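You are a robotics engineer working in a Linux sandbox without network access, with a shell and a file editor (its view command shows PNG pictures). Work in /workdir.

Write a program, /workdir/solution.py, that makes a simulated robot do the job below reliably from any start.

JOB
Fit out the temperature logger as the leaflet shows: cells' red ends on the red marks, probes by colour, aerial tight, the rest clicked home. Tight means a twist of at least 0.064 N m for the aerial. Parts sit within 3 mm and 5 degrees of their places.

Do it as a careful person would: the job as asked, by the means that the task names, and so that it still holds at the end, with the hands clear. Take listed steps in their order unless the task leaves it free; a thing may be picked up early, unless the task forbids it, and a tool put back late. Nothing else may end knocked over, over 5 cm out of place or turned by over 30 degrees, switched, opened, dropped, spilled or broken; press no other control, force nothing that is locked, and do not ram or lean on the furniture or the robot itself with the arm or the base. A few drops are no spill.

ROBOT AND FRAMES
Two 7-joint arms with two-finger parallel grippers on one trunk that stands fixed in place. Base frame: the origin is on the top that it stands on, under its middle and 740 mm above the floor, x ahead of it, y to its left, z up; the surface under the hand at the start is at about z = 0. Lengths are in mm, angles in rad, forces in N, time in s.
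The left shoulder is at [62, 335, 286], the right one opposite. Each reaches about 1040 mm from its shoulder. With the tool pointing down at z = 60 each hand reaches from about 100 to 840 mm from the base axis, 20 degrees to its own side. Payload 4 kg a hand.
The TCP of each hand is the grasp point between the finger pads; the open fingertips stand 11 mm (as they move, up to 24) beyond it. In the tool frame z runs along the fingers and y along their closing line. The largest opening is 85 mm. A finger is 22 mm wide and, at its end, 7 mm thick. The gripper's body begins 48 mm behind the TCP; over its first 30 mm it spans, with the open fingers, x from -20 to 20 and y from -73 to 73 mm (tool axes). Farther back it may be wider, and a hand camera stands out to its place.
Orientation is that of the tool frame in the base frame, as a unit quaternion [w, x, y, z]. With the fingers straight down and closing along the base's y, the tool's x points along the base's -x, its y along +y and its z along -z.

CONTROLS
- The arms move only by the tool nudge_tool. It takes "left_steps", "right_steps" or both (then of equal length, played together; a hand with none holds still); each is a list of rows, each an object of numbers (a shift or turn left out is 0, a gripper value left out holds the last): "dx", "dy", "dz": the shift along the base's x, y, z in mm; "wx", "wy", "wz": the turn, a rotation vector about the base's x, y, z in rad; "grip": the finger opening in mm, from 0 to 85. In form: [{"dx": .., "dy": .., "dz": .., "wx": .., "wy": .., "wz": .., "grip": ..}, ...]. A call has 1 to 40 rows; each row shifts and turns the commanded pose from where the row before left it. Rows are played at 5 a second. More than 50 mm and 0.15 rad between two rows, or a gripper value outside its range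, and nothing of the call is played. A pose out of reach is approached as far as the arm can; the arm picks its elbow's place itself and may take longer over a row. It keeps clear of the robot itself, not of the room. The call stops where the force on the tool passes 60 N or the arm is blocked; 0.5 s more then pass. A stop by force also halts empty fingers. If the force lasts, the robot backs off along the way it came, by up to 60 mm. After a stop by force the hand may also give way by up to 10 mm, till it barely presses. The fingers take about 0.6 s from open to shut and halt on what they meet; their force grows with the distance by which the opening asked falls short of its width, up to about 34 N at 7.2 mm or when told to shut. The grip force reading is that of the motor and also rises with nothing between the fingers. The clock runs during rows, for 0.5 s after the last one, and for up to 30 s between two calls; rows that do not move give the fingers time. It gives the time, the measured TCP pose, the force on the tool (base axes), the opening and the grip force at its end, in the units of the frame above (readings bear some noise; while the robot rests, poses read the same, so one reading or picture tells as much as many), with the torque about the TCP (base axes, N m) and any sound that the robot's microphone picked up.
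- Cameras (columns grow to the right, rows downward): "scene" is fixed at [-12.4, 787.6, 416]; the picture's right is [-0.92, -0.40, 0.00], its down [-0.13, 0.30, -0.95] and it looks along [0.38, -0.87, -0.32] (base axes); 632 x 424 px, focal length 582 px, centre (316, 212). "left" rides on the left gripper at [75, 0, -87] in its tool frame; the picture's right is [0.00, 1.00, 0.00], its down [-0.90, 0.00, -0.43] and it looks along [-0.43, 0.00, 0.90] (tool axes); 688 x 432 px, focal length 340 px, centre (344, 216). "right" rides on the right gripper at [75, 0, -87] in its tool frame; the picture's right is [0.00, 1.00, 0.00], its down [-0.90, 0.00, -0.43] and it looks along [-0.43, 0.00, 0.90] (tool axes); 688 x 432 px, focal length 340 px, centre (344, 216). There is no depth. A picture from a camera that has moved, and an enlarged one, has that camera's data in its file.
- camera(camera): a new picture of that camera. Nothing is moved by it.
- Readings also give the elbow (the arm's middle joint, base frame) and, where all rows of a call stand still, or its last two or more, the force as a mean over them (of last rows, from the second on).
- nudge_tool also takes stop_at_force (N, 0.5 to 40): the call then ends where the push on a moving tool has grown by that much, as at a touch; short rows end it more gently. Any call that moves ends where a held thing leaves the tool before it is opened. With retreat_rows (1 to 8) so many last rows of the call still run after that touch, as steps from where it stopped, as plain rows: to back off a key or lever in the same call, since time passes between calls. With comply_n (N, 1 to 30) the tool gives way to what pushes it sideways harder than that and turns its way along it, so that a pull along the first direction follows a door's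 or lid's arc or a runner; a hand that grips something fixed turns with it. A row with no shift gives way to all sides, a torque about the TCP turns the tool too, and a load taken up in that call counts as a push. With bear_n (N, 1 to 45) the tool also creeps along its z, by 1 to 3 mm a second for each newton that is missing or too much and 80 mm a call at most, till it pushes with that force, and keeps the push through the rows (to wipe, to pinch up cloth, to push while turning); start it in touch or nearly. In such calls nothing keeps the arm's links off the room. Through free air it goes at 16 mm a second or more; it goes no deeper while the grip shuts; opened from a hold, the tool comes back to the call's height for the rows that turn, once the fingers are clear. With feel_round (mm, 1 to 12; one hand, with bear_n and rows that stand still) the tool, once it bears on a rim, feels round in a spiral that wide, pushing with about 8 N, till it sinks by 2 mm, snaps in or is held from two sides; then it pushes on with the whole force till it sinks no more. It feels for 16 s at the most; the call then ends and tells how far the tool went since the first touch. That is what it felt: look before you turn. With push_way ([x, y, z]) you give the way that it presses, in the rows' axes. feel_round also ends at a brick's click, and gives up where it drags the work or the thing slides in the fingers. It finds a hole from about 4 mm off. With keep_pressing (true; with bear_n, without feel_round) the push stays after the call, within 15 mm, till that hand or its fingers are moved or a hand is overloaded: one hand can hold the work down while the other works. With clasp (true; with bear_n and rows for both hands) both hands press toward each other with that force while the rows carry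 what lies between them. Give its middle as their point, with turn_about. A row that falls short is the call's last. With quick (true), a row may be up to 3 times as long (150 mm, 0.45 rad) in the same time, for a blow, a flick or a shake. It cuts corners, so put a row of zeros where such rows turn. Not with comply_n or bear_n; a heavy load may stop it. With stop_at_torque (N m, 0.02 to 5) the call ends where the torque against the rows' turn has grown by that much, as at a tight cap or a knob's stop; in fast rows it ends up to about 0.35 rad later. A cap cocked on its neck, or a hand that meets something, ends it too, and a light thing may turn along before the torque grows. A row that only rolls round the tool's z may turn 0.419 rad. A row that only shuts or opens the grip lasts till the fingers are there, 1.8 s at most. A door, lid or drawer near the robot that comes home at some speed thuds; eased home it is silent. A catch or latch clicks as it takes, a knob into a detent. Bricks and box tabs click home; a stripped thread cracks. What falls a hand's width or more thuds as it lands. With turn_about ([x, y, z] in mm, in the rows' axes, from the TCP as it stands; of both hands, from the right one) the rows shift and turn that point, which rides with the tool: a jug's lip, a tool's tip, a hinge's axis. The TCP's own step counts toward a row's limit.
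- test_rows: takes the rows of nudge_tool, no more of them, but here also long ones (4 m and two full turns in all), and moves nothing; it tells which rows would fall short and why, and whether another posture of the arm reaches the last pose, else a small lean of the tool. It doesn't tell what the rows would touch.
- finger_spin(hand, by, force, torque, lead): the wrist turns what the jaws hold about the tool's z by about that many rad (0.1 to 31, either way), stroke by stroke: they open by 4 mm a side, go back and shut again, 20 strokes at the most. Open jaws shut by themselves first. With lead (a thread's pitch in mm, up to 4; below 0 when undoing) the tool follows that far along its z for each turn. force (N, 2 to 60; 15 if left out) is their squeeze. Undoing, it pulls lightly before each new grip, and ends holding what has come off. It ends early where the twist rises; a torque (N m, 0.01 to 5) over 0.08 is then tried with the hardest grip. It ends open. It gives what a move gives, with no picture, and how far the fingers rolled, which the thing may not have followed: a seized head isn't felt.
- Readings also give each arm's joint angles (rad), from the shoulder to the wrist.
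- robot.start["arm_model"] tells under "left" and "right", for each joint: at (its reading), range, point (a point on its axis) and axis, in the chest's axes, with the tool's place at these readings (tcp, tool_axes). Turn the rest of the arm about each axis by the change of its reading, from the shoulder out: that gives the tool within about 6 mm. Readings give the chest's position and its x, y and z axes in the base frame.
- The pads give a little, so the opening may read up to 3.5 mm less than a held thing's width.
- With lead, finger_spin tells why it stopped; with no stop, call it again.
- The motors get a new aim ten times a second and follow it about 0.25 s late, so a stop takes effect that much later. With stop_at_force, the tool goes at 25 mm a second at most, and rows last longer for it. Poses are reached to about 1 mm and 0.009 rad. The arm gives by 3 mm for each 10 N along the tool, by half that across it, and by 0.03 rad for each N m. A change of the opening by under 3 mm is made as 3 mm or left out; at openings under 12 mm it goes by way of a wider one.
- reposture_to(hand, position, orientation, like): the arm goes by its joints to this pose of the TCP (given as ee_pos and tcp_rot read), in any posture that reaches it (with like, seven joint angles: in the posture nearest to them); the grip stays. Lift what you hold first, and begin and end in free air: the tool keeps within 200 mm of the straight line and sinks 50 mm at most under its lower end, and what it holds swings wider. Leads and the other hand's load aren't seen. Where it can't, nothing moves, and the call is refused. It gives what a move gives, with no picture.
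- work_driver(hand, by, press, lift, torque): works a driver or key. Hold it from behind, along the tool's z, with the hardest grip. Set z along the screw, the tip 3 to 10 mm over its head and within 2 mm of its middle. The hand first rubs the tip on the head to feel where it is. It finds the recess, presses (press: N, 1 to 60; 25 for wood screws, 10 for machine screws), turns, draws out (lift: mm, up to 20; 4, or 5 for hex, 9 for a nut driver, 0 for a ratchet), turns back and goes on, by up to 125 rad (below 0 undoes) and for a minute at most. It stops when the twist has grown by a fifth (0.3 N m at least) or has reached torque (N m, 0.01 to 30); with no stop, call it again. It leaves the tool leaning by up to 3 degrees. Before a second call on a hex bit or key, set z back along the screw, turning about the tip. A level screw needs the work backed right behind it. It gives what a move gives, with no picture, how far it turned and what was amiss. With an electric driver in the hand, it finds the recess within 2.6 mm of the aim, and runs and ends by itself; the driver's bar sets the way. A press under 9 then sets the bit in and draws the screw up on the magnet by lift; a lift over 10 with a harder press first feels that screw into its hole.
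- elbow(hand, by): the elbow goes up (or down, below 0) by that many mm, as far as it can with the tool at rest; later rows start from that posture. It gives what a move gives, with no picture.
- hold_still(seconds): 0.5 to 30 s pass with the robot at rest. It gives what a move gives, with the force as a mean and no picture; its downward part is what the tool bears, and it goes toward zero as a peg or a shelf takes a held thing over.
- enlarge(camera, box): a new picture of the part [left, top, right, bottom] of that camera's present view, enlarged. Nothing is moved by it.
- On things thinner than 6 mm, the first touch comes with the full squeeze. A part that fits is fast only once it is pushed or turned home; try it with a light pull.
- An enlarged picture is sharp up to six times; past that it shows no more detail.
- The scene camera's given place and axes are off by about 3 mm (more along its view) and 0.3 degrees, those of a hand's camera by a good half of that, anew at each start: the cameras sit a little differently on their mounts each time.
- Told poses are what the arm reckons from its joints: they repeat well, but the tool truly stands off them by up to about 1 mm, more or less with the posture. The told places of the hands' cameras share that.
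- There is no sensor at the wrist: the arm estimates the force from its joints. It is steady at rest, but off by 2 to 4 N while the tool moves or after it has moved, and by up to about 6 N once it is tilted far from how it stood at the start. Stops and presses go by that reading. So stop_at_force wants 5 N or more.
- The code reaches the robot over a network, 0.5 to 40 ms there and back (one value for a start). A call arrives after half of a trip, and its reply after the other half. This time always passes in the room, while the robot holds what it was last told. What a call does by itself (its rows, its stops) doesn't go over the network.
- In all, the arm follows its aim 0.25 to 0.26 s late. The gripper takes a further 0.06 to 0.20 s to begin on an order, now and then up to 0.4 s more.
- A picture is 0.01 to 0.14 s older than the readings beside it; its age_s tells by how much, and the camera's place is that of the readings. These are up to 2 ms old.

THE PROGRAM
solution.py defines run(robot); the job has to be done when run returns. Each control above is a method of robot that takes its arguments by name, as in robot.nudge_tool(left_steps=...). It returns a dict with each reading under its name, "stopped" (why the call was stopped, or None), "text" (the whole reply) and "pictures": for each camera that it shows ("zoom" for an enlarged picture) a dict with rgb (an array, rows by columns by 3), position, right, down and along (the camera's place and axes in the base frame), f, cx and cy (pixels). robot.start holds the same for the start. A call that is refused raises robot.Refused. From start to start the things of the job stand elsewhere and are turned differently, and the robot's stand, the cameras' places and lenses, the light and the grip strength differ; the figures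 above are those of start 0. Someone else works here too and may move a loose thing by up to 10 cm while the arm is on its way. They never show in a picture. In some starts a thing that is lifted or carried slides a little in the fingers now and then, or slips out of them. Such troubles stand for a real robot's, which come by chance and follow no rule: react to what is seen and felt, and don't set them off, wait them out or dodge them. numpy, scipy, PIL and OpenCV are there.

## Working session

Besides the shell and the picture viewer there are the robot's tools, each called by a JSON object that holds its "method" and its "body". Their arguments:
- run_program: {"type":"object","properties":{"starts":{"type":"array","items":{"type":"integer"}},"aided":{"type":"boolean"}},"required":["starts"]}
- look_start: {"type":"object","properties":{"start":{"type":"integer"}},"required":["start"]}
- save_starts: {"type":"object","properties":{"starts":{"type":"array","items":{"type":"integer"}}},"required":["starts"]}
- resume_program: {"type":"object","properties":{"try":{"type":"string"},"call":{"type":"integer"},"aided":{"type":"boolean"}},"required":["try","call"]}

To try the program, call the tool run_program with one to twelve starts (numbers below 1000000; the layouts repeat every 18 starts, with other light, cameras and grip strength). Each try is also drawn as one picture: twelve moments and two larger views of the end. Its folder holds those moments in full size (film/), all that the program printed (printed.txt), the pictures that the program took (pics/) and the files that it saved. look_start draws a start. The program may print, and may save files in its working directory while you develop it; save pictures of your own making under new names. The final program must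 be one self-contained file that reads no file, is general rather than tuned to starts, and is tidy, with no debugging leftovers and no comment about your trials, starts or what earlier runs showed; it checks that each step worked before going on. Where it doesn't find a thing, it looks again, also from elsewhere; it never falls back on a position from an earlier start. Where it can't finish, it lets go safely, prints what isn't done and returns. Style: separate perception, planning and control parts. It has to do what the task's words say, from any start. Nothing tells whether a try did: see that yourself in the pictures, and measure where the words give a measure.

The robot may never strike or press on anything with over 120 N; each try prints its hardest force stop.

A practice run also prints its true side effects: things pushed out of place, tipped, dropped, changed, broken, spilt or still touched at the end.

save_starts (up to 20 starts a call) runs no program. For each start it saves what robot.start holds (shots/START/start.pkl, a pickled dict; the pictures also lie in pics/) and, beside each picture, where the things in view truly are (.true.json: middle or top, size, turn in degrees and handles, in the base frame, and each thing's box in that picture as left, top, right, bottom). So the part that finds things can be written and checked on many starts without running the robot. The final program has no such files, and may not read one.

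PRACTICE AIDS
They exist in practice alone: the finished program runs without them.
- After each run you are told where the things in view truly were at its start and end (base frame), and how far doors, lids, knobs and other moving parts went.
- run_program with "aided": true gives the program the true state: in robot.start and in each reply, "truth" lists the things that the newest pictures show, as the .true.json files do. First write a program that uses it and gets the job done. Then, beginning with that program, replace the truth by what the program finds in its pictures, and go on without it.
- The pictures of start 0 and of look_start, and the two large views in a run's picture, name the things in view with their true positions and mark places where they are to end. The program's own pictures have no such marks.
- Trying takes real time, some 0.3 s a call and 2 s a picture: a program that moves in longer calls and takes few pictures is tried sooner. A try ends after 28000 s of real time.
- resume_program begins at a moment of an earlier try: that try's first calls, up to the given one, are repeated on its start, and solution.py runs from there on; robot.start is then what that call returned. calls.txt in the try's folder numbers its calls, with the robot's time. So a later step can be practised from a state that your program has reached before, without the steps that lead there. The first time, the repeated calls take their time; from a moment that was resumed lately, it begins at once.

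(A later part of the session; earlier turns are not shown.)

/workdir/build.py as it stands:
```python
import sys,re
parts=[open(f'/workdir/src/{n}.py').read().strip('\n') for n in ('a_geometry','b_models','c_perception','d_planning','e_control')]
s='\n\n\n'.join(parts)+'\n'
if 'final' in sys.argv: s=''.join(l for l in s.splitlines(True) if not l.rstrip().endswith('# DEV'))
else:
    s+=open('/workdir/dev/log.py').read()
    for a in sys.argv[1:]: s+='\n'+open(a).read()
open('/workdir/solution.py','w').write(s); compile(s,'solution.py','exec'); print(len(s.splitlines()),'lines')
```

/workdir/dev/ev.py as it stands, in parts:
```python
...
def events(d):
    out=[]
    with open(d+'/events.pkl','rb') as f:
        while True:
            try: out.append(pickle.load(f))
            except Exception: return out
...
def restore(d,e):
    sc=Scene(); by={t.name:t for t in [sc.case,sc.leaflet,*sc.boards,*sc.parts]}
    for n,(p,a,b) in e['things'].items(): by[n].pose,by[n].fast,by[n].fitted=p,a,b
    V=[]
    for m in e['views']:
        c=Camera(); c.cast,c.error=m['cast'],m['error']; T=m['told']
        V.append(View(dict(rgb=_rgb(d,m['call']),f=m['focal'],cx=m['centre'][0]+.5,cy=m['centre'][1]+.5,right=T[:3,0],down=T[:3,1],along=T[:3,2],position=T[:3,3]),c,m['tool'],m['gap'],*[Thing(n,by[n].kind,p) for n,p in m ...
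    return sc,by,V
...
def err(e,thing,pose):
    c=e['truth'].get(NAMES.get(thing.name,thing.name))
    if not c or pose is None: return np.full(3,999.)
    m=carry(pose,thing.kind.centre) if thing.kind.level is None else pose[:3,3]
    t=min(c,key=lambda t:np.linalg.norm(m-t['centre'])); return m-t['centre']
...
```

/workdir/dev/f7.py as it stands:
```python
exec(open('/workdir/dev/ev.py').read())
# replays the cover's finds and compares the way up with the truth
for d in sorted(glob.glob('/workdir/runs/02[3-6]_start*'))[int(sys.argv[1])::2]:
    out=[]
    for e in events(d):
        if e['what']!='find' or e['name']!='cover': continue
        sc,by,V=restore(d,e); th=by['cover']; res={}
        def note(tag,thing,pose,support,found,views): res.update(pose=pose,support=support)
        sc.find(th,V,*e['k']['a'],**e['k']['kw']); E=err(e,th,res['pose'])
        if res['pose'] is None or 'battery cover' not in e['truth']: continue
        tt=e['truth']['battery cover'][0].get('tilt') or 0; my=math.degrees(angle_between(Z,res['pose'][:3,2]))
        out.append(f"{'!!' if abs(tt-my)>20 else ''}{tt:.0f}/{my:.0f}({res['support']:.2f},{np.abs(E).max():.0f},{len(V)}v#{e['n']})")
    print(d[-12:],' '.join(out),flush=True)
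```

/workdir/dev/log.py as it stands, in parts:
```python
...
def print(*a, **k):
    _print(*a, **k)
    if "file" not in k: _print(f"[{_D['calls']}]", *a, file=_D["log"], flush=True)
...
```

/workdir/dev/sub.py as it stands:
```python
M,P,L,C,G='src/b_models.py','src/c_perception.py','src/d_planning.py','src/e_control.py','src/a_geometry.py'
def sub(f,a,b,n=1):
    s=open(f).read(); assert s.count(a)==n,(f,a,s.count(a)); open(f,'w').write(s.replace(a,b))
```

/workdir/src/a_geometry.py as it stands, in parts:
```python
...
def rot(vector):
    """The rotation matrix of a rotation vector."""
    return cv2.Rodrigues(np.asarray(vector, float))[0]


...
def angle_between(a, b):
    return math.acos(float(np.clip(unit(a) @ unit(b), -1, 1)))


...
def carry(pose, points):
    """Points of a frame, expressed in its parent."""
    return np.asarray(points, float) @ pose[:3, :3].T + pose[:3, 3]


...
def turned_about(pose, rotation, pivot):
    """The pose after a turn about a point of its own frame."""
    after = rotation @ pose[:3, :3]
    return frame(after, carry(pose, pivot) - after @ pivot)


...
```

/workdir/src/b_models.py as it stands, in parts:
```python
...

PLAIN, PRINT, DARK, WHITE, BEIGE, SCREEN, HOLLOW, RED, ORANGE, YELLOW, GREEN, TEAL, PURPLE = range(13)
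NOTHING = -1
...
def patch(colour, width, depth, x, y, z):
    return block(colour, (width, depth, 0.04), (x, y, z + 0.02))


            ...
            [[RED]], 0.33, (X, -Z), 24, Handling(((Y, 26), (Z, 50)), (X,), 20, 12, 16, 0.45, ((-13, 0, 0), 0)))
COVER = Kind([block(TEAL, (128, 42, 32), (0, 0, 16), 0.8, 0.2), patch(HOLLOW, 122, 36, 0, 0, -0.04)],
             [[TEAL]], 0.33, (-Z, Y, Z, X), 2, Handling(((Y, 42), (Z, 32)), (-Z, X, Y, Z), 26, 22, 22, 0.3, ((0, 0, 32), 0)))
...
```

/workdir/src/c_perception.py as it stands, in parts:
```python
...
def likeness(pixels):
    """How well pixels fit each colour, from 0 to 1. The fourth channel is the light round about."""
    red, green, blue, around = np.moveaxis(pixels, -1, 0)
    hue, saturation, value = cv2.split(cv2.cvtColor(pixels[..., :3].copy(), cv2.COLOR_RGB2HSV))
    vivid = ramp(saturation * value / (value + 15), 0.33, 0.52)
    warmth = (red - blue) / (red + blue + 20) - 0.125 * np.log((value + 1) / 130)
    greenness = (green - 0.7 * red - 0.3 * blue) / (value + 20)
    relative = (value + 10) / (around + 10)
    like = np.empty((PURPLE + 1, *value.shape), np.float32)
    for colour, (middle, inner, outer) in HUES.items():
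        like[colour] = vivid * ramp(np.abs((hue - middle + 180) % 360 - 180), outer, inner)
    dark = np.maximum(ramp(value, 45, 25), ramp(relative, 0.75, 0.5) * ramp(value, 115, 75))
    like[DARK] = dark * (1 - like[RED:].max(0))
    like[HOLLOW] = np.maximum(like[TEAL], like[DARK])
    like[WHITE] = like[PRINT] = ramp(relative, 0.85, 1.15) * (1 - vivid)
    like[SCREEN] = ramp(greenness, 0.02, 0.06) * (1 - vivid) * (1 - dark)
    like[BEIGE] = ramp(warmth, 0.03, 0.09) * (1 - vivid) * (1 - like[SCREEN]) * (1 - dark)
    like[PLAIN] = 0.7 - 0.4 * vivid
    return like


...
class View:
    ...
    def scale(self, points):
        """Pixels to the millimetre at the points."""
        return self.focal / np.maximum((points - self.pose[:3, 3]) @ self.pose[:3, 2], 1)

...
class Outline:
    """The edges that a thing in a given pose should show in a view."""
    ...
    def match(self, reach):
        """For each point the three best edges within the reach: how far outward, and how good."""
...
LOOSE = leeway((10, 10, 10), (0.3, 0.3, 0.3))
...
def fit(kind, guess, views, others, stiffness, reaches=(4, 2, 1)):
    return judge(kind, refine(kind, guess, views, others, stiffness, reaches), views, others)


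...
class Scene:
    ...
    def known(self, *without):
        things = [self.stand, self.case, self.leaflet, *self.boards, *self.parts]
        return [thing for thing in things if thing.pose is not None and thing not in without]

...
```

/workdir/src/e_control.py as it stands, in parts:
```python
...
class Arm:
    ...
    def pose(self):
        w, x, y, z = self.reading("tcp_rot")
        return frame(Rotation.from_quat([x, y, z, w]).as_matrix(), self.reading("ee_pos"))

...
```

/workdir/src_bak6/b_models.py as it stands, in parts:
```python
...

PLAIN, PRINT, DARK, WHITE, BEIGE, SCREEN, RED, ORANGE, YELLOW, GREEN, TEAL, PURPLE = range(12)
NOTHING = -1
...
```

```bash
cd /workdir && cat > dev/f8.py <<'E'
exec(open('/workdir/dev/ev.py').read())
# rim support of the cover, either way up
def rim(pose,V,others):
    tot=n=0; cs=[]
    for v in V:
        o=Outline(COVER,pose,v,others); tol=0.5+1/v.scale(carry(pose,COVER.centre))
        off,q=o.match(1.5*tol); k=o.inside==HOLLOW
        if k.any(): s=(q/(1+(off/tol)**4)).max(1)[k]; tot+=s.sum()*o.spacing; n+=k.sum()*o.spacing; cs+=list(s)
    return f"{tot/max(n,1):.2f}/{np.percentile(cs,25) if cs else 0:.2f}/{n:.0f}"
for d in sorted(glob.glob('/workdir/runs/02[3-6]_start*'))[int(sys.argv[1])::2]:
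    EV=events(d)
    for e,nx in zip(EV,EV[1:]):
        if e['what']!='find' or e['name']!='cover' or 'battery cover' not in e['truth']: continue
        P=nx['things']['cover'][0]
        sc,by,V=restore(d,e); th=by['cover']
        if P is None or np.abs(err(e,th,P)).max()>3.5: continue
        tt=e['truth']['battery cover'][0].get('tilt') or 0
        F=turned_about(P,rot(P[:3,0]*math.pi),COVER.centre); oth=sc.known(th)
        res=[]
        for Q in (P,F):
            s=fit(COVER,Q,V,oth,LOOSE,(3,1)); res.append(f"tilt{math.degrees(angle_between(Z,s.pose[:3,2])):.0f} rim {rim(s.pose,V,oth)} s{s.support:.2f} m{s.merit:.0f}")
        print(d[-8:],e['n'],len(V),'true',tt,' | '.join(res),flush=True)
E
export OMP_NUM_THREADS=1 OPENBLAS_NUM_THREADS=1; (timeout 560 python dev/f8.py 0 > /tmp/o1 2>&1 & timeout 560 python dev/f8.py 1 > /tmp/o2 2>&1; wait; cat /tmp/o1 /tmp/o2 | sort -k5 -n | awk '{print}' | cut -c1-150)
```

```text
_start93 67 3 true 0 tilt1 rim 0.00/0.00/0 s0.63 m394 | tilt178 rim 0.10/0.03/816 s0.35 m255
_start93 7 6 true 0 tilt2 rim 0.00/0.00/0 s0.67 m600 | tilt178 rim 0.18/0.06/1056 s0.44 m540
_start96 54 3 true 0 tilt1 rim 0.00/0.00/0 s0.55 m316 | tilt175 rim 0.22/0.03/828 s0.34 m241
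_start96 56 3 true 0 tilt1 rim 0.00/0.00/0 s0.74 m301 | tilt178 rim 0.15/0.07/516 s0.41 m219
_start97 38 3 true 0 tilt2 rim 0.00/0.00/0 s0.53 m237 | tilt179 rim 0.22/0.06/687 s0.32 m175
_start97 52 3 true 0 tilt1 rim 0.00/0.00/0 s0.62 m410 | tilt179 rim 0.10/0.04/891 s0.36 m293
_start98 59 3 true 0 tilt1 rim 0.00/0.00/0 s0.60 m371 | tilt177 rim 0.18/0.05/807 s0.38 m311
_start99 7 6 true 0 tilt2 rim 0.00/0.00/0 s0.75 m652 | tilt177 rim 0.18/0.06/997 s0.44 m524
_start99 77 3 true 0 tilt1 rim 0.00/0.00/0 s0.69 m460 | tilt177 rim 0.26/0.08/837 s0.43 m404
_start99 81 3 true 0 tilt0 rim 0.00/0.00/0 s0.57 m331 | tilt179 rim 0.06/0.02/894 s0.30 m180
_start99 83 3 true 0 tilt0 rim 0.00/0.00/0 s0.52 m296 | tilt179 rim 0.12/0.06/855 s0.32 m208
_start99 86 3 true 0 tilt1 rim 0.00/0.00/0 s0.58 m343 | tilt179 rim 0.09/0.05/831 s0.34 m253
start100 47 3 true 0 tilt1 rim 0.00/0.00/0 s0.56 m325 | tilt177 rim 0.17/0.06/837 s0.36 m290
start101 37 3 true 0 tilt0 rim 0.00/0.00/0 s0.58 m353 | tilt180 rim 0.07/0.03/858 s0.32 m215
start101 42 3 true 0 tilt3 rim 0.00/0.00/0 s0.74 m132 | tilt177 rim 0.03/0.00/228 s0.34 m66
start101 44 3 true 0 tilt0 rim 0.00/0.00/0 s0.72 m510 | tilt174 rim 0.19/0.05/897 s0.42 m421
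start101 7 6 true 0 tilt0 rim 0.00/0.00/0 s0.73 m617 | tilt176 rim 0.20/0.03/895 s0.48 m588
start102 41 3 true 0 tilt1 rim 0.00/0.00/0 s0.68 m451 | tilt178 rim 0.12/0.04/825 s0.36 m272
start102 7 6 true 0 tilt4 rim 0.00/0.00/0 s0.75 m505 | tilt172 rim 0.17/0.03/698 s0.43 m369
start103 65 3 true 0 tilt1 rim 0.00/0.00/0 s0.78 m580 | tilt177 rim 0.25/0.08/909 s0.46 m498
start103 7 6 true 0 tilt1 rim 0.00/0.00/0 s0.74 m667 | tilt179 rim 0.13/0.04/1064 s0.41 m481
start107 47 3 true 0 tilt0 rim 0.00/0.00/0 s0.68 m417 | tilt180 rim 0.12/0.07/774 s0.37 m274
start108 46 3 true 0 tilt1 rim 0.00/0.00/0 s0.79 m479 | tilt177 rim 0.22/0.03/765 s0.44 m367
start109 47 3 true 0 tilt0 rim 0.00/0.00/0 s0.80 m383 | tilt180 rim 0.10/0.01/558 s0.43 m276
start109 48 3 true 0 tilt0 rim 0.00/0.00/0 s0.49 m293 | tilt178 rim 0.12/0.02/891 s0.29 m178
start110 58 3 true 0 tilt1 rim 0.00/0.00/0 s0.51 m282 | tilt175 rim 0.19/0.06/801 s0.30 m168
start111 50 3 true 0 tilt1 rim 0.00/0.00/0 s0.67 m435 | tilt177 rim 0.20/0.03/825 s0.42 m380
start111 7 6 true 0 tilt3 rim 0.00/0.00/0 s0.68 m608 | tilt178 rim 0.15/0.06/1057 s0.44 m542
start107 45 3 true 2 tilt2 rim 0.00/0.00/0 s0.70 m472 | tilt178 rim 0.12/0.06/900 s0.37 m330
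_start90 48 3 true 4 tilt3 rim 0.00/0.00/0 s0.58 m371 | tilt177 rim 0.09/0.04/867 s0.33 m248
_start90 7 6 true 4 tilt2 rim 0.00/0.00/0 s0.70 m595 | tilt176 rim 0.24/0.05/987 s0.43 m500
_start91 42 3 true 4 tilt3 rim 0.00/0.00/0 s0.72 m515 | tilt176 rim 0.24/0.05/912 s0.42 m417
_start91 7 6 true 4 tilt3 rim 0.00/0.00/0 s0.67 m367 | tilt177 rim 0.22/0.05/662 s0.39 m281
_start94 68 3 true 4 tilt3 rim 0.00/0.00/0 s0.73 m531 | tilt179 rim 0.24/0.04/903 s0.46 m492
_start94 7 6 true 4 tilt3 rim 0.00/0.00/0 s0.76 m643 | tilt179 rim 0.19/0.05/954 s0.43 m489
_start95 49 3 true 4 tilt5 rim 0.00/0.00/0 s0.64 m393 | tilt171 rim 0.17/0.04/792 s0.32 m204
_start95 7 6 true 4 tilt1 rim 0.00/0.00/0 s0.68 m532 | tilt179 rim 0.13/0.03/930 s0.39 m379
start100 38 3 true 4 tilt4 rim 0.00/0.00/0 s0.69 m464 | tilt177 rim 0.13/0.07/873 s0.42 m406
start100 38 3 true 4 tilt4 rim 0.00/0.00/0 s0.78 m593 | tilt178 rim 0.31/0.09/891 s0.48 m521
start100 7 6 true 4 tilt3 rim 0.00/0.00/0 s0.76 m509 | tilt178 rim 0.23/0.05/730 s0.52 m525
start100 7 6 true 4 tilt3 rim 0.00/0.00/0 s0.76 m518 | tilt177 rim 0.23/0.06/732 s0.52 m539
start105 38 3 true 4 tilt4 rim 0.00/0.00/0 s0.72 m511 | tilt178 rim 0.31/0.05/891 s0.46 m477
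start105 7 6 true 4 tilt4 rim 0.00/0.00/0 s0.65 m569 | tilt176 rim 0.26/0.03/1082 s0.46 m587
start106 37 3 true 4 tilt5 rim 0.00/0.00/0 s0.62 m381 | tilt171 rim 0.17/0.05/777 s0.33 m209
start106 7 6 true 4 tilt4 rim 0.00/0.00/0 s0.78 m472 | tilt176 rim 0.12/0.03/677 s0.47 m407
start107 38 3 true 4 tilt4 rim 0.00/0.00/0 s0.62 m412 | tilt176 rim 0.11/0.06/885 s0.34 m266
start107 7 6 true 4 tilt4 rim 0.00/0.00/0 s0.72 m408 | tilt176 rim 0.18/0.04/650 s0.46 m369
start108 39 3 true 4 tilt3 rim 0.00/0.00/0 s0.64 m424 | tilt180 rim 0.14/0.03/855 s0.34 m253
start108 7 6 true 4 tilt2 rim 0.00/0.00/0 s0.64 m531 | tilt177 rim 0.25/0.04/988 s0.43 m492
start109 38 3 true 4 tilt3 rim 0.00/0.00/0 s0.76 m555 | tilt178 rim 0.22/0.05/909 s0.47 m507
start109 7 6 true 4 tilt2 rim 0.00/0.00/0 s0.74 m416 | tilt176 rim 0.22/0.04/662 s0.43 m338
start112 43 3 true 4 tilt4 rim 0.00/0.00/0 s0.57 m365 | tilt169 rim 0.18/0.03/894 s0.33 m242
start112 7 6 true 4 tilt3 rim 0.00/0.00/0 s0.75 m623 | tilt178 rim 0.21/0.06/936 s0.45 m513
_start94 73 3 true 6 tilt6 rim 0.00/0.00/0 s0.83 m159 | tilt173 rim 0.23/0.01/246 s0.48 m140
_start94 74 3 true 6 tilt6 rim 0.00/0.00/0 s0.68 m443 | tilt174 rim 0.10/0.04/858 s0.41 m375
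start111 53 3 true 6 tilt7 rim 0.00/0.00/0 s0.66 m442 | tilt172 rim 0.08/0.02/825 s0.37 m300
start111 54 3 true 6 tilt7 rim 0.00/0.00/0 s0.66 m427 | tilt172 rim 0.13/0.02/861 s0.35 m271
start112 48 3 true 8 tilt9 rim 0.00/0.00/0 s0.74 m508 | tilt170 rim 0.14/0.03/813 s0.46 m458
start112 49 3 true 8 tilt8 rim 0.00/0.00/0 s0.73 m524 | tilt170 rim 0.14/0.04/882 s0.45 m466
_start92 52 3 true 10 tilt10 rim 0.00/0.00/0 s0.72 m491 | tilt172 rim 0.30/0.11/879 s0.47 m505
_start92 7 6 true 10 tilt10 rim 0.00/0.00/0 s0.77 m443 | tilt171 rim 0.20/0.04/660 s0.43 m326
start110 39 3 true 10 tilt10 rim 0.00/0.00/0 s0.75 m500 | tilt172 rim 0.29/0.10/825 s0.46 m442
start110 7 6 true 10 tilt9 rim 0.00/0.00/0 s0.80 m455 | tilt172 rim 0.22/0.05/656 s0.44 m343
_start98 43 3 true 12 tilt12 rim 0.00/0.00/0 s0.73 m531 | tilt171 rim 0.27/0.04/900 s0.49 m558
_start98 7 6 true 12 tilt12 rim 0.00/0.00/0 s0.74 m651 | tilt169 rim 0.31/0.10/960 s0.54 m737
_start96 39 3 true 15 tilt15 rim 0.00/0.00/0 s0.70 m435 | tilt169 rim 0.23/0.07/798 s0.43 m388
_start96 7 6 true 15 tilt14 rim 0.00/0.00/0 s0.68 m409 | tilt166 rim 0.26/0.07/658 s0.49 m430
_start97 36 3 true 15 tilt15 rim 0.00/0.00/0 s0.75 m559 | tilt168 rim 0.31/0.06/894 s0.50 m582
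_start97 7 6 true 15 tilt15 rim 0.00/0.00/0 s0.71 m629 | tilt166 rim 0.35/0.11/998 s0.55 m776
start104 39 3 true 15 tilt15 rim 0.00/0.00/0 s0.68 m438 | tilt169 rim 0.18/0.06/843 s0.42 m390
start104 7 6 true 15 tilt14 rim 0.00/0.00/0 s0.76 m737 | tilt167 rim 0.32/0.08/1038 s0.55 m801
_start95 54 3 true 17 tilt17 rim 0.00/0.00/0 s0.71 m459 | tilt166 rim 0.21/0.06/846 s0.38 m324
_start97 49 3 true 18 tilt17 rim 0.00/0.00/0 s0.69 m320 | tilt164 rim 0.32/0.07/495 s0.53 m391
_start97 50 3 true 18 tilt17 rim 0.00/0.00/0 s0.76 m580 | tilt166 rim 0.37/0.10/870 s0.55 m677
_start91 52 3 true 90 tilt91 rim 0.36/0.20/465 s0.50 m415 | tilt91 rim 0.61/0.56/258 s0.53 m415
_start91 54 3 true 90 tilt90 rim 0.00/0.00/0 s0.72 m485 | tilt91 rim 0.36/0.22/525 s0.54 m498
_start91 56 3 true 90 tilt91 rim 0.42/0.20/432 s0.55 m478 | tilt91 rim 0.60/0.56/261 s0.57 m411
_start91 57 3 true 90 tilt90 rim 0.33/0.08/531 s0.52 m475 | tilt90 rim 0.00/0.00/0 s0.62 m386
_start91 59 3 true 90 tilt90 rim 0.00/0.00/0 s0.69 m458 | tilt91 rim 0.30/0.22/528 s0.50 m435
_start91 61 3 true 90 tilt91 rim 0.47/0.20/477 s0.57 m512 | tilt90 rim 0.48/0.35/261 s0.55 m394
_start91 62 3 true 90 tilt90 rim 0.33/0.14/531 s0.52 m472 | tilt91 rim 0.00/0.00/0 s0.62 m391
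_start91 63 3 true 90 tilt90 rim 0.00/0.00/0 s0.70 m470 | tilt91 rim 0.36/0.22/528 s0.52 m468
_start91 65 3 true 90 tilt91 rim 0.46/0.22/420 s0.57 m494 | tilt90 rim 0.57/0.53/249 s0.55 m393
_start91 66 3 true 90 tilt88 rim 0.34/0.09/528 s0.51 m459 | tilt91 rim 0.00/0.00/0 s0.62 m393
_start91 68 3 true 90 tilt90 rim 0.00/0.00/0 s0.68 m446 | tilt91 rim 0.33/0.22/525 s0.50 m432
_start96 50 3 true 90 tilt90 rim 0.63/0.49/174 s0.60 m351 | tilt90 rim 0.12/0.08/153 s0.49 m252
_start96 52 3 true 90 tilt90 rim 0.50/0.23/168 s0.50 m275 | tilt90 rim 0.14/0.08/357 s0.39 m217
_start98 57 3 true 90 tilt90 rim 0.42/0.20/369 s0.45 m282 | tilt90 rim 0.00/0.00/0 s0.50 m199
start100 43 3 true 90 tilt90 rim 0.53/0.24/189 s0.69 m443 | tilt93 rim 0.47/0.16/432 s0.55 m424
start100 45 3 true 90 tilt90 rim 0.54/0.40/171 s0.61 m363 | tilt90 rim 0.22/0.13/153 s0.56 m308
start110 56 3 true 90 tilt90 rim 0.64/0.50/138 s0.59 m321 | tilt90 rim 0.10/0.05/153 s0.50 m254
_start92 55 3 true 102 tilt102 rim 0.56/0.42/237 s0.62 m459 | tilt80 rim 0.46/0.15/525 s0.56 m508
_start92 56 3 true 102 tilt79 rim 0.24/0.09/252 s0.55 m418 | tilt100 rim 0.19/0.08/264 s0.54 m394
_start92 57 3 true 102 tilt78 rim 0.28/0.09/258 s0.55 m436 | tilt103 rim 0.41/0.14/525 s0.52 m487
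_start92 58 3 true 102 tilt80 rim 0.28/0.09/252 s0.55 m415 | tilt102 rim 0.20/0.10/267 s0.52 m373
_start92 59 3 true 102 tilt79 rim 0.27/0.10/252 s0.56 m431 | tilt102 rim 0.20/0.11/267 s0.53 m385
_start92 60 3 true 102 tilt78 rim 0.29/0.08/261 s0.56 m449 | tilt103 rim 0.42/0.17/525 s0.53 m500
_start92 61 3 true 102 tilt80 rim 0.25/0.08/252 s0.54 m400 | tilt102 rim 0.20/0.11/267 s0.52 m368
_start92 62 3 true 102 tilt78 rim 0.29/0.12/252 s0.59 m460 | tilt103 rim 0.25/0.16/270 s0.55 m414
_start92 63 3 true 102 tilt78 rim 0.25/0.10/258 s0.55 m438 | tilt103 rim 0.43/0.16/525 s0.53 m494
_start92 64 3 true 102 tilt79 rim 0.27/0.13/252 s0.57 m444 | tilt102 rim 0.19/0.11/267 s0.54 m394
_start92 65 3 true 102 tilt79 rim 0.27/0.11/246 s0.57 m429 | tilt101 rim 0.17/0.06/267 s0.53 m380
start110 43 3 true 172 tilt8 rim 0.00/0.00/0 s0.66 m378 | tilt171 rim 0.68/0.51/717 s0.66 m706
start110 44 3 true 172 tilt8 rim 0.00/0.00/0 s0.77 m565 | tilt171 rim 0.63/0.48/912 s0.68 m921
start110 54 3 true 172 tilt172 rim 0.60/0.48/804 s0.66 m789 | tilt9 rim 0.00/0.00/0 s0.73 m471
_start96 48 3 true 180 tilt179 rim 0.61/0.46/891 s0.62 m795 | tilt1 rim 0.00/0.00/0 s0.66 m468
_start98 50 3 true 180 tilt178 rim 0.55/0.36/891 s0.53 m633 | tilt0 rim 0.00/0.00/0 s0.50 m311
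```

```bash
cd /workdir && python - <<'E'
exec(open('dev/sub.py').read())
sub(M,"PLAIN, PRINT, DARK, WHITE, BEIGE, SCREEN, HOLLOW, RED, ORANGE, YELLOW, GREEN, TEAL, PURPLE = range(13)","PLAIN, PRINT, DARK, WHITE, BEIGE, SCREEN, RED, ORANGE, YELLOW, GREEN, TEAL, PURPLE = range(12)")
sub(M,"patch(HOLLOW, 122, 36, 0, 0, -0.04)","patch(PLAIN, 122, 36, 0, 0, -0.01)")
sub(P,"    like[HOLLOW] = np.maximum(like[TEAL], like[DARK])\n","")
E
python build.py; export OMP_NUM_THREADS=1 OPENBLAS_NUM_THREADS=1; (timeout 560 python dev/f7.py 0 > /tmp/o1 2>&1 & timeout 560 python dev/f7.py 1 > /tmp/o2 2>&1; wait; cat /tmp/o1 /tmp/o2)
```

```text
2359 lines
/023_start90 4/0(0.67,2,6v#7) 4/3(0.58,2,3v#48)
/023_start92 10/10(0.77,1,6v#7) 10/10(0.72,0,3v#52) 102/102(0.61,0,3v#55) !!102/79(0.55,1,3v#56) !!102/78(0.55,1,3v#57) !!102/79(0.55,1,3v#58) !!102/79(0.56,1,3v#59) !!102/78(0.55,1,3v#60) !!102/79(0.53,1,3v#61) !!102/79(0.57,1,3v#62) !!102/78(0.55,1,3v#63) !!102/79(0.56,1,3v#64) !!102/79(0.56,1,3v#65) !!102/78(0.54,1,3v#66)
/023_start94 4/0(0.76,2,6v#7) 4/0(0.70,1,3v#68) 6/0(0.84,2,3v#73) 6/6(0.68,0,3v#74)
024_start100 4/0(0.75,1,6v#7) 4/4(0.78,1,3v#38) 90/90(0.60,14,3v#41) 90/89(0.60,1,3v#43) 90/90(0.54,2,3v#45) 0/0(0.55,2,3v#47)
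/024_start96 15/14(0.68,2,6v#7) 15/15(0.70,2,3v#39) 180/180(0.50,1,3v#44) 180/180(0.47,1,3v#46) !!180/90(0.12,17,3v#48) 90/90(0.51,1,3v#50) 90/90(0.44,1,3v#52) 0/0(0.53,1,3v#54) 0/0(0.71,1,3v#56)
/024_start98 12/11(0.74,1,6v#7) 12/12(0.73,1,3v#43) !!180/0(0.45,18,3v#48) 180/180(0.37,1,3v#50) 90/90(0.37,1,3v#57) 0/0(0.60,1,3v#59)
025_start100 4/0(0.74,1,6v#7) 4/4(0.69,1,3v#38)
025_start103 0/0(0.74,1,6v#7) 0/0(0.77,0,3v#65)
025_start105 4/4(0.74,1,6v#7) 4/4(0.72,1,3v#38)
026_start107 4/0(0.68,1,6v#7) 4/4(0.62,1,3v#38) !!2/106(0.02,203,3v#43) 2/0(0.52,9,3v#44) 2/2(0.70,1,3v#45) 0/0(0.68,1,3v#47)
026_start109 4/2(0.74,1,6v#7) 4/0(0.71,1,3v#38) !!0/90(0.10,42,3v#46) 0/0(0.80,1,3v#47) 0/0(0.49,0,3v#48)
026_start111 0/0(0.75,1,6v#7) 0/0(0.66,1,3v#50) 6/7(0.66,1,3v#53) 6/7(0.66,1,3v#54)
/023_start91 4/3(0.67,1,6v#7) 4/3(0.72,0,3v#42) 90/106(0.03,140,3v#50) 90/102(0.36,44,3v#51) 90/90(0.47,1,3v#52) 90/90(0.72,1,3v#54) 90/90(0.48,1,3v#56) 90/90(0.47,1,3v#57) 90/90(0.68,1,3v#59) 90/90(0.47,0,3v#61) 90/90(0.63,0,3v#62) 90/90(0.71,1,3v#63) 90/90(0.47,1,3v#65) 90/90(0.59,1,3v#66) 90/90(0.67,1,3v#68)
/023_start93 0/0(0.73,3,6v#7) 0/0(0.63,2,3v#67)
/023_start95 4/0(0.68,3,6v#7) 4/5(0.64,1,3v#49) !!17/90(0.39,38,3v#53) 17/17(0.72,1,3v#54)
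024_start101 0/0(0.73,1,6v#7) 0/0(0.57,0,3v#37) 0/0(0.76,5,3v#42) 0/0(0.68,1,3v#43) 0/0(0.72,1,3v#44)
/024_start97 15/15(0.71,1,6v#7) 15/15(0.76,1,3v#36) 0/0(0.51,1,3v#38) 18/0(0.07,58,3v#46) 18/26(0.37,48,3v#49) 18/17(0.76,1,3v#50) 0/0(0.61,1,3v#52)
/024_start99 0/0(0.74,2,6v#7) 0/0(0.69,1,3v#77) 0/0(0.57,2,3v#81) 0/0(0.52,2,3v#83) 0/0(0.58,2,3v#86)
025_start102 0/0(0.75,1,6v#7) 0/0(0.68,1,3v#41)
025_start104 15/14(0.76,1,6v#7) 15/15(0.67,1,3v#39)
025_start106 4/0(0.77,1,6v#7) 4/5(0.62,2,3v#37)
026_start108 4/0(0.62,2,6v#7) 4/0(0.60,2,3v#39) !!0/105(0.36,63,3v#44) 0/0(0.79,2,3v#46)
026_start110 10/9(0.81,1,6v#7) 10/10(0.75,1,3v#39) 172/172(0.46,1,3v#43) !!172/8(0.77,1,3v#44) 172/172(0.50,2,3v#54) 90/90(0.49,1,3v#56) 0/0(0.50,1,3v#58)
026_start112 4/0(0.79,1,6v#7) 4/4(0.57,0,3v#43) 8/9(0.74,1,3v#48) 8/8(0.73,1,3v#49)
```

```bash
cd /workdir && ls && wc -l src/*.py solution.py && python build.py && python -c "import ast;ast.parse(open('solution.py').read())" && cat dev/sum.sh dev/bad.sh
```

```text
build.py
dev
pics
runs
shots
solution.py
src
src_bak1
src_bak2
src_bak3
src_bak4
src_bak5
src_bak6
start0
view
   137 src/a_geometry.py
   362 src/b_models.py
   619 src/c_perception.py
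   504 src/d_planning.py
   650 src/e_control.py
  2359 solution.py
  4631 total
2359 lines
#!/bin/bash
# one line per move with anything unusual
for d in runs/$1_start*; do python3 - $d <<'PY'
import sys,re
d=sys.argv[1]; out=[]; cur=None
LIM={'cell':9.5,'cover':22,'display':9.5,'stick':8.5,'aerial':6,'probe':8.5}
for l in open(d+'/log.txt'):
    m=re.match(r'\[(\d+)[^\]]*\] (.*)',l)
    if not m: continue
    n,t=m.groups(); nums=lambda s:[float(x) for x in re.search(r'\[(.*?)\]',s).group(1).split()]
    if t.startswith('move') and t.split()[-1]=='None': out.append(f'{n}:NOMOVE')
    elif t.startswith('shove'): out.append(f'{n}:shove')
    elif t.startswith('inspected') and 'False' in t: out.append(f'{n}:{t}')
    elif t.startswith('move'):
        cur=re.match(r'move (.*?) (left|right)',t).group(1); lean=re.search(r'lean (\S+)',t).group(1); cost=float(re.search(r'cost (\S+)',t).group(1))
        tag=f"{cur}({lean})"
        if cost>3: out.append(f"{n}:{tag} cost{cost}")
    elif t.startswith('touch'):
        v=nums(t)
        if v[2]>LIM[cur.split()[-1]]: out.append(f"{n}:{tag} touch{v[2]}")
    elif t.startswith('felt'): out.append(f"{n}:felt{nums(t)} clicks{t.split()[-1]}")
    elif t.startswith('pushed') and t.split()[-1]=='0': out.append(f"{n}:{tag} noclick{nums(t)[2]}")
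    elif t.startswith('in hand') and 'SLID' in t: out.append(f"{n}:{tag} SLID")
    elif t.startswith('pressed'): out.append(f"{n}:{t[:50]}")
    elif t.startswith('spin'): out.append('spin'+('T' if 'twist' in t else '-')+'/'.join(t.split()[-3:-1]))
    elif t.startswith('Setback') or t.startswith('Not fit'): out.append(f"{n}:{t[:70]}")
    elif t.startswith(('short','no way')): out.append(f"{n}:{t[:18]}")
    elif t.startswith(('find','track')) and ' False ' in t and int(n)>90: out.append(f"{n}:miss {t.split('[')[0]}{re.search(r'(\S+) False',t).group(1)}")
    elif t.startswith('misfit') and t.split()[-1]=='True':
        a,b,c=map(float,t.split()[-4:-1])
        if a>1.5 or abs(b)>1.8 or c>0.04: out.append(f"{n}:{t}")
    elif t.startswith('reply') and re.search('thud|crack|overload|blocked',t): out.append(f"{n}:{t[:90]}")
print(d.split('start')[1],'; '.join(out))
PY
done
#!/bin/bash
# lists finds that were refused or wrong
for d in runs/$1_start*; do python3 - $d <<'PY'
import sys,re
d=sys.argv[1]
for l in open(d+'/log.txt'):
    if ' find ' in l or ' track ' in l or 'Setback' in l or 'calibrate' in l:
        m=re.search(r'ERR\[(.*?)\]',l); e=max(abs(float(x)) for x in m.group(1).split()) if m else 0
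        if 'False' in l or e>7 or 'Setback' in l: print(d.split('start')[1],l.strip()[:130])
PY
done
```

{"method": "run_program", "body": {"starts": [113,114,115,116,117,118], "aided": true}}

```text
start 113: the program ran to its end; ended at 1047 s after 595 calls; force stops 0; side effects: none; picture: runs/029_start113/film.png
truly, at the start (base frame, mm): logger case middle [302.0, 64.0, 29.0], turned 96.0 degrees; lithium cell middle [269.0, 347.0, 23.0], turned 21.0 degrees; lithium cell middle [312.0, 244.0, 23.0], turned 159.0 degrees; battery cover middle [367.0, 317.0, 28.0], turned 94.0 degrees; display module middle [225.0, -187.0, 22.0], turned -84.0 degrees; memory stick middle [316.0, -219.0, 16.0], turned 57.0 degrees; aerial middle [303.0, -262.0, 53.0], turned -87.0 degrees; red probe middle [353.0, -190.0, 55.0], turned -87.0 degrees; yellow probe middle [358.0, -266.0, 55.0], turned -87.0 degrees; green probe middle [351.0, -152.0, 55.0], turned -87.0 degrees; purple probe middle [356.0, -228.0, 55.0], turned -87.0 degrees; logger leaflet middle [524.0, -25.0, 133.0], turned -87.0 degrees; probe board middle [297.0, -212.0, 13.0], turned -87.0 degrees
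truly, at the end (base frame, mm): logger case middle [302.0, 64.0, 29.0], turned 96.0 degrees; battery cover middle [350.0, 69.0, 52.0], turned 96.0 degrees; display module middle [311.0, 10.0, 40.0], turned 96.0 degrees; memory stick middle [302.0, 94.0, 48.0], turned 96.0 degrees; aerial middle [251.0, 143.0, 82.0], turned -92.0 degrees; red probe middle [269.0, -24.0, 65.0], turned -2.0 degrees; yellow probe middle [265.0, 13.0, 65.0], turned -84.0 degrees; green probe middle [261.0, 51.0, 65.0], turned -89.0 degrees; purple probe middle [257.0, 89.0, 65.0], turned -79.0 degrees; battery board middle [314.0, 327.0, 7.0], turned -69.0 degrees
All parts are fitted.

start 114: the program ran to its end; ended at 1302 s after 745 calls; force stops 0; side effects: none; picture: runs/029_start114/film.png
truly, at the start (base frame, mm): logger case middle [366.0, 88.0, 29.0], turned -72.0 degrees; lithium cell middle [323.0, 399.0, 23.0], turned -2.0 degrees; lithium cell middle [281.0, 319.0, 23.0], turned -65.0 degrees; battery cover middle [456.0, 417.0, 21.0], turned 124.0 degrees; display module middle [355.0, -109.0, 22.0], turned -114.0 degrees; memory stick middle [259.0, -106.0, 6.0], turned 159.0 degrees; aerial middle [349.0, -208.0, 53.0], turned -98.0 degrees; red probe middle [413.0, -147.0, 55.0], turned -98.0 degrees; yellow probe middle [402.0, -223.0, 55.0], turned -98.0 degrees; green probe middle [418.0, -110.0, 55.0], turned -98.0 degrees; purple probe middle [407.0, -185.0, 55.0], turned -98.0 degrees; logger leaflet middle [586.0, 80.0, 133.0], turned -90.0 degrees; probe board middle [353.0, -158.0, 13.0], turned -98.0 degrees; battery board middle [357.0, 362.0, 7.0], turned -92.0 degrees
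truly, at the end (base frame, mm): logger case middle [388.0, 90.0, 29.0], turned -83.0 degrees; battery cover middle [339.0, 83.0, 52.0], turned 97.0 degrees; display module middle [378.0, 144.0, 40.0], turned -83.0 degrees; memory stick middle [389.0, 60.0, 48.0], turned -82.0 degrees; aerial middle [440.0, 12.0, 82.0], turned -116.0 degrees; red probe middle [419.0, 178.0, 65.0], turned -100.0 degrees; yellow probe middle [424.0, 141.0, 65.0], turned -105.0 degrees; green probe middle [428.0, 103.0, 65.0], turned -92.0 degrees; purple probe middle [433.0, 65.0, 65.0], turned -98.0 degrees; battery board middle [356.0, 362.0, 7.0], turned -92.0 degrees
Setback: the case is not to be seen.
All parts are fitted.

start 115: the program ran to its end; ended at 1051 s after 609 calls; force stops 0; side effects: none; picture: runs/029_start115/film.png
truly, at the start (base frame, mm): logger case middle [336.0, -34.0, 29.0], turned 58.0 degrees; lithium cell middle [342.0, 395.0, 13.0], turned -177.0 degrees; lithium cell middle [302.0, 180.0, 23.0], turned -90.0 degrees; battery cover middle [453.0, 272.0, 21.0], turned -75.0 degrees; display module middle [363.0, -310.0, 22.0], turned -110.0 degrees; memory stick middle [348.0, -229.0, 13.0], turned -155.0 degrees; aerial middle [365.0, -376.0, 53.0], turned -87.0 degrees; red probe middle [415.0, -304.0, 55.0], turned -87.0 degrees; yellow probe middle [419.0, -380.0, 55.0], turned -87.0 degrees; green probe middle [413.0, -266.0, 55.0], turned -87.0 degrees; purple probe middle [417.0, -342.0, 55.0], turned -87.0 degrees; logger leaflet middle [588.0, -46.0, 133.0], turned -89.0 degrees; probe board middle [358.0, -326.0, 13.0], turned -87.0 degrees; battery board middle [364.0, 203.0, 7.0], turned -89.0 degrees
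truly, at the end (base frame, mm): logger case middle [336.0, -34.0, 29.0], turned 58.0 degrees; battery cover middle [378.0, -60.0, 52.0], turned -121.0 degrees; display module middle [310.0, -82.0, 40.0], turned 58.0 degrees; memory stick middle [354.0, -11.0, 48.0], turned 58.0 degrees; aerial middle [344.0, 59.0, 82.0], turned -107.0 degrees; red probe middle [256.0, -84.0, 65.0], turned -81.0 degrees; yellow probe middle [276.0, -52.0, 65.0], turned -95.0 degrees; green probe middle [296.0, -19.0, 65.0], turned -93.0 degrees; purple probe middle [316.0, 13.0, 65.0], turned -93.0 degrees; probe board middle [358.0, -326.0, 13.0], turned -87.0 degrees
All parts are fitted.

start 116: the program ran to its end; ended at 945 s after 577 calls; force stops 0; side effects: none; picture: runs/029_start116/film.png
truly, at the start (base frame, mm): logger case middle [338.0, 96.0, 29.0], turned -158.0 degrees; lithium cell middle [367.0, 357.0, 23.0], turned 69.0 degrees; lithium cell middle [261.0, 256.0, 13.0], turned 131.0 degrees; battery cover middle [452.0, 297.0, 23.0], turned 89.0 degrees; display module middle [278.0, -134.0, 22.0], turned -149.0 degrees; memory stick middle [395.0, -263.0, 6.0], turned 59.0 degrees; aerial middle [362.0, -205.0, 53.0], turned -90.0 degrees; red probe middle [416.0, -136.0, 55.0], turned -90.0 degrees; yellow probe middle [416.0, -212.0, 55.0], turned -90.0 degrees; green probe middle [416.0, -98.0, 55.0], turned -90.0 degrees; purple probe middle [416.0, -174.0, 55.0], turned -90.0 degrees; logger leaflet middle [613.0, 68.0, 133.0], turned -96.0 degrees; probe board middle [358.0, -155.0, 13.0], turned -90.0 degrees; battery board middle [370.0, 350.0, 7.0], turned -92.0 degrees
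truly, at the end (base frame, mm): logger case middle [338.0, 96.0, 29.0], turned -158.0 degrees; battery cover middle [319.0, 142.0, 52.0], turned 22.0 degrees; display module middle [387.0, 120.0, 41.0], turned -157.0 degrees; memory stick middle [309.0, 88.0, 48.0], turned -160.0 degrees; aerial middle [276.0, 26.0, 82.0], turned -92.0 degrees; red probe middle [431.0, 89.0, 65.0], turned -87.0 degrees; yellow probe middle [396.0, 75.0, 65.0], turned -116.0 degrees; green probe middle [361.0, 60.0, 65.0], turned -130.0 degrees; purple probe middle [326.0, 46.0, 65.0], turned -98.0 degrees; battery board middle [370.0, 350.0, 7.0], turned -92.0 degrees
All parts are fitted.

start 117: the program ran to its end; ended at 1291 s after 736 calls; force stops 0; side effects: none; picture: runs/029_start117/film.png
truly, at the start (base frame, mm): logger case middle [299.0, 5.0, 29.0], turned 162.0 degrees; lithium cell middle [317.0, 276.0, 23.0], turned -5.0 degrees; lithium cell middle [267.0, 214.0, 23.0], turned -67.0 degrees; battery cover middle [392.0, 280.0, 26.0], turned -108.0 degrees; display module middle [255.0, -238.0, 17.0], turned -90.0 degrees; memory stick middle [452.0, -241.0, 6.0], turned -4.0 degrees; aerial middle [361.0, -319.0, 53.0], turned -89.0 degrees; red probe middle [413.0, -249.0, 55.0], turned -89.0 degrees; yellow probe middle [415.0, -325.0, 55.0], turned -89.0 degrees; green probe middle [412.0, -211.0, 55.0], turned -89.0 degrees; purple probe middle [414.0, -287.0, 55.0], turned -89.0 degrees; logger leaflet middle [587.0, 116.0, 133.0], turned -81.0 degrees; probe board middle [356.0, -269.0, 13.0], turned -89.0 degrees; battery board middle [349.0, 238.0, 7.0], turned -95.0 degrees
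truly, at the end (base frame, mm): logger case middle [299.0, 5.0, 29.0], turned 162.0 degrees; battery cover middle [315.0, 51.0, 52.0], turned -18.0 degrees; display module middle [353.0, -10.0, 40.0], turned 162.0 degrees; memory stick middle [271.0, 17.0, 48.0], turned 160.0 degrees; aerial middle [206.0, -9.0, 82.0], turned -82.0 degrees; red probe middle [366.0, -62.0, 65.0], turned -90.0 degrees; yellow probe middle [330.0, -50.0, 65.0], turned -83.0 degrees; green probe middle [294.0, -38.0, 65.0], turned -43.0 degrees; purple probe middle [258.0, -26.0, 65.0], turned -85.0 degrees
Setback: the display slipped out of the fingers.
Setback: the display slipped out of the fingers.
All parts are fitted.

start 118: the program ran to its end; ended at 1084 s after 633 calls; force stops 0; side effects: none; picture: runs/029_start118/film.png
truly, at the start (base frame, mm): logger case middle [301.0, 90.0, 29.0], turned -79.0 degrees; lithium cell middle [392.0, 478.0, 13.0], turned -20.0 degrees; lithium cell middle [342.0, 271.0, 23.0], turned 12.0 degrees; battery cover middle [425.0, 382.0, 28.0], turned -103.0 degrees; display module middle [321.0, -151.0, 22.0], turned 146.0 degrees; memory stick middle [457.0, -183.0, 6.0], turned 11.0 degrees; aerial middle [364.0, -198.0, 53.0], turned -88.0 degrees; red probe middle [416.0, -127.0, 55.0], turned -88.0 degrees; yellow probe middle [418.0, -203.0, 55.0], turned -88.0 degrees; green probe middle [414.0, -89.0, 55.0], turned -88.0 degrees; purple probe middle [417.0, -165.0, 55.0], turned -88.0 degrees; logger leaflet middle [582.0, 164.0, 133.0], turned -87.0 degrees; probe board middle [358.0, -148.0, 13.0], turned -88.0 degrees; battery board middle [365.0, 350.0, 7.0], turned -89.0 degrees
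truly, at the end (base frame, mm): logger case middle [301.0, 90.0, 29.0], turned -79.0 degrees; battery cover middle [253.0, 81.0, 52.0], turned -79.0 degrees; display module middle [288.0, 143.0, 40.0], turned -80.0 degrees; memory stick middle [304.0, 60.0, 48.0], turned -78.0 degrees; aerial middle [358.0, 15.0, 82.0], turned -88.0 degrees; red probe middle [327.0, 180.0, 65.0], turned -89.0 degrees; yellow probe middle [334.0, 143.0, 65.0], turned -72.0 degrees; green probe middle [341.0, 105.0, 65.0], turned -95.0 degrees; purple probe middle [348.0, 68.0, 65.0], turned -90.0 degrees; battery board middle [365.0, 350.0, 7.0], turned -89.0 degrees
All parts are fitted.
```

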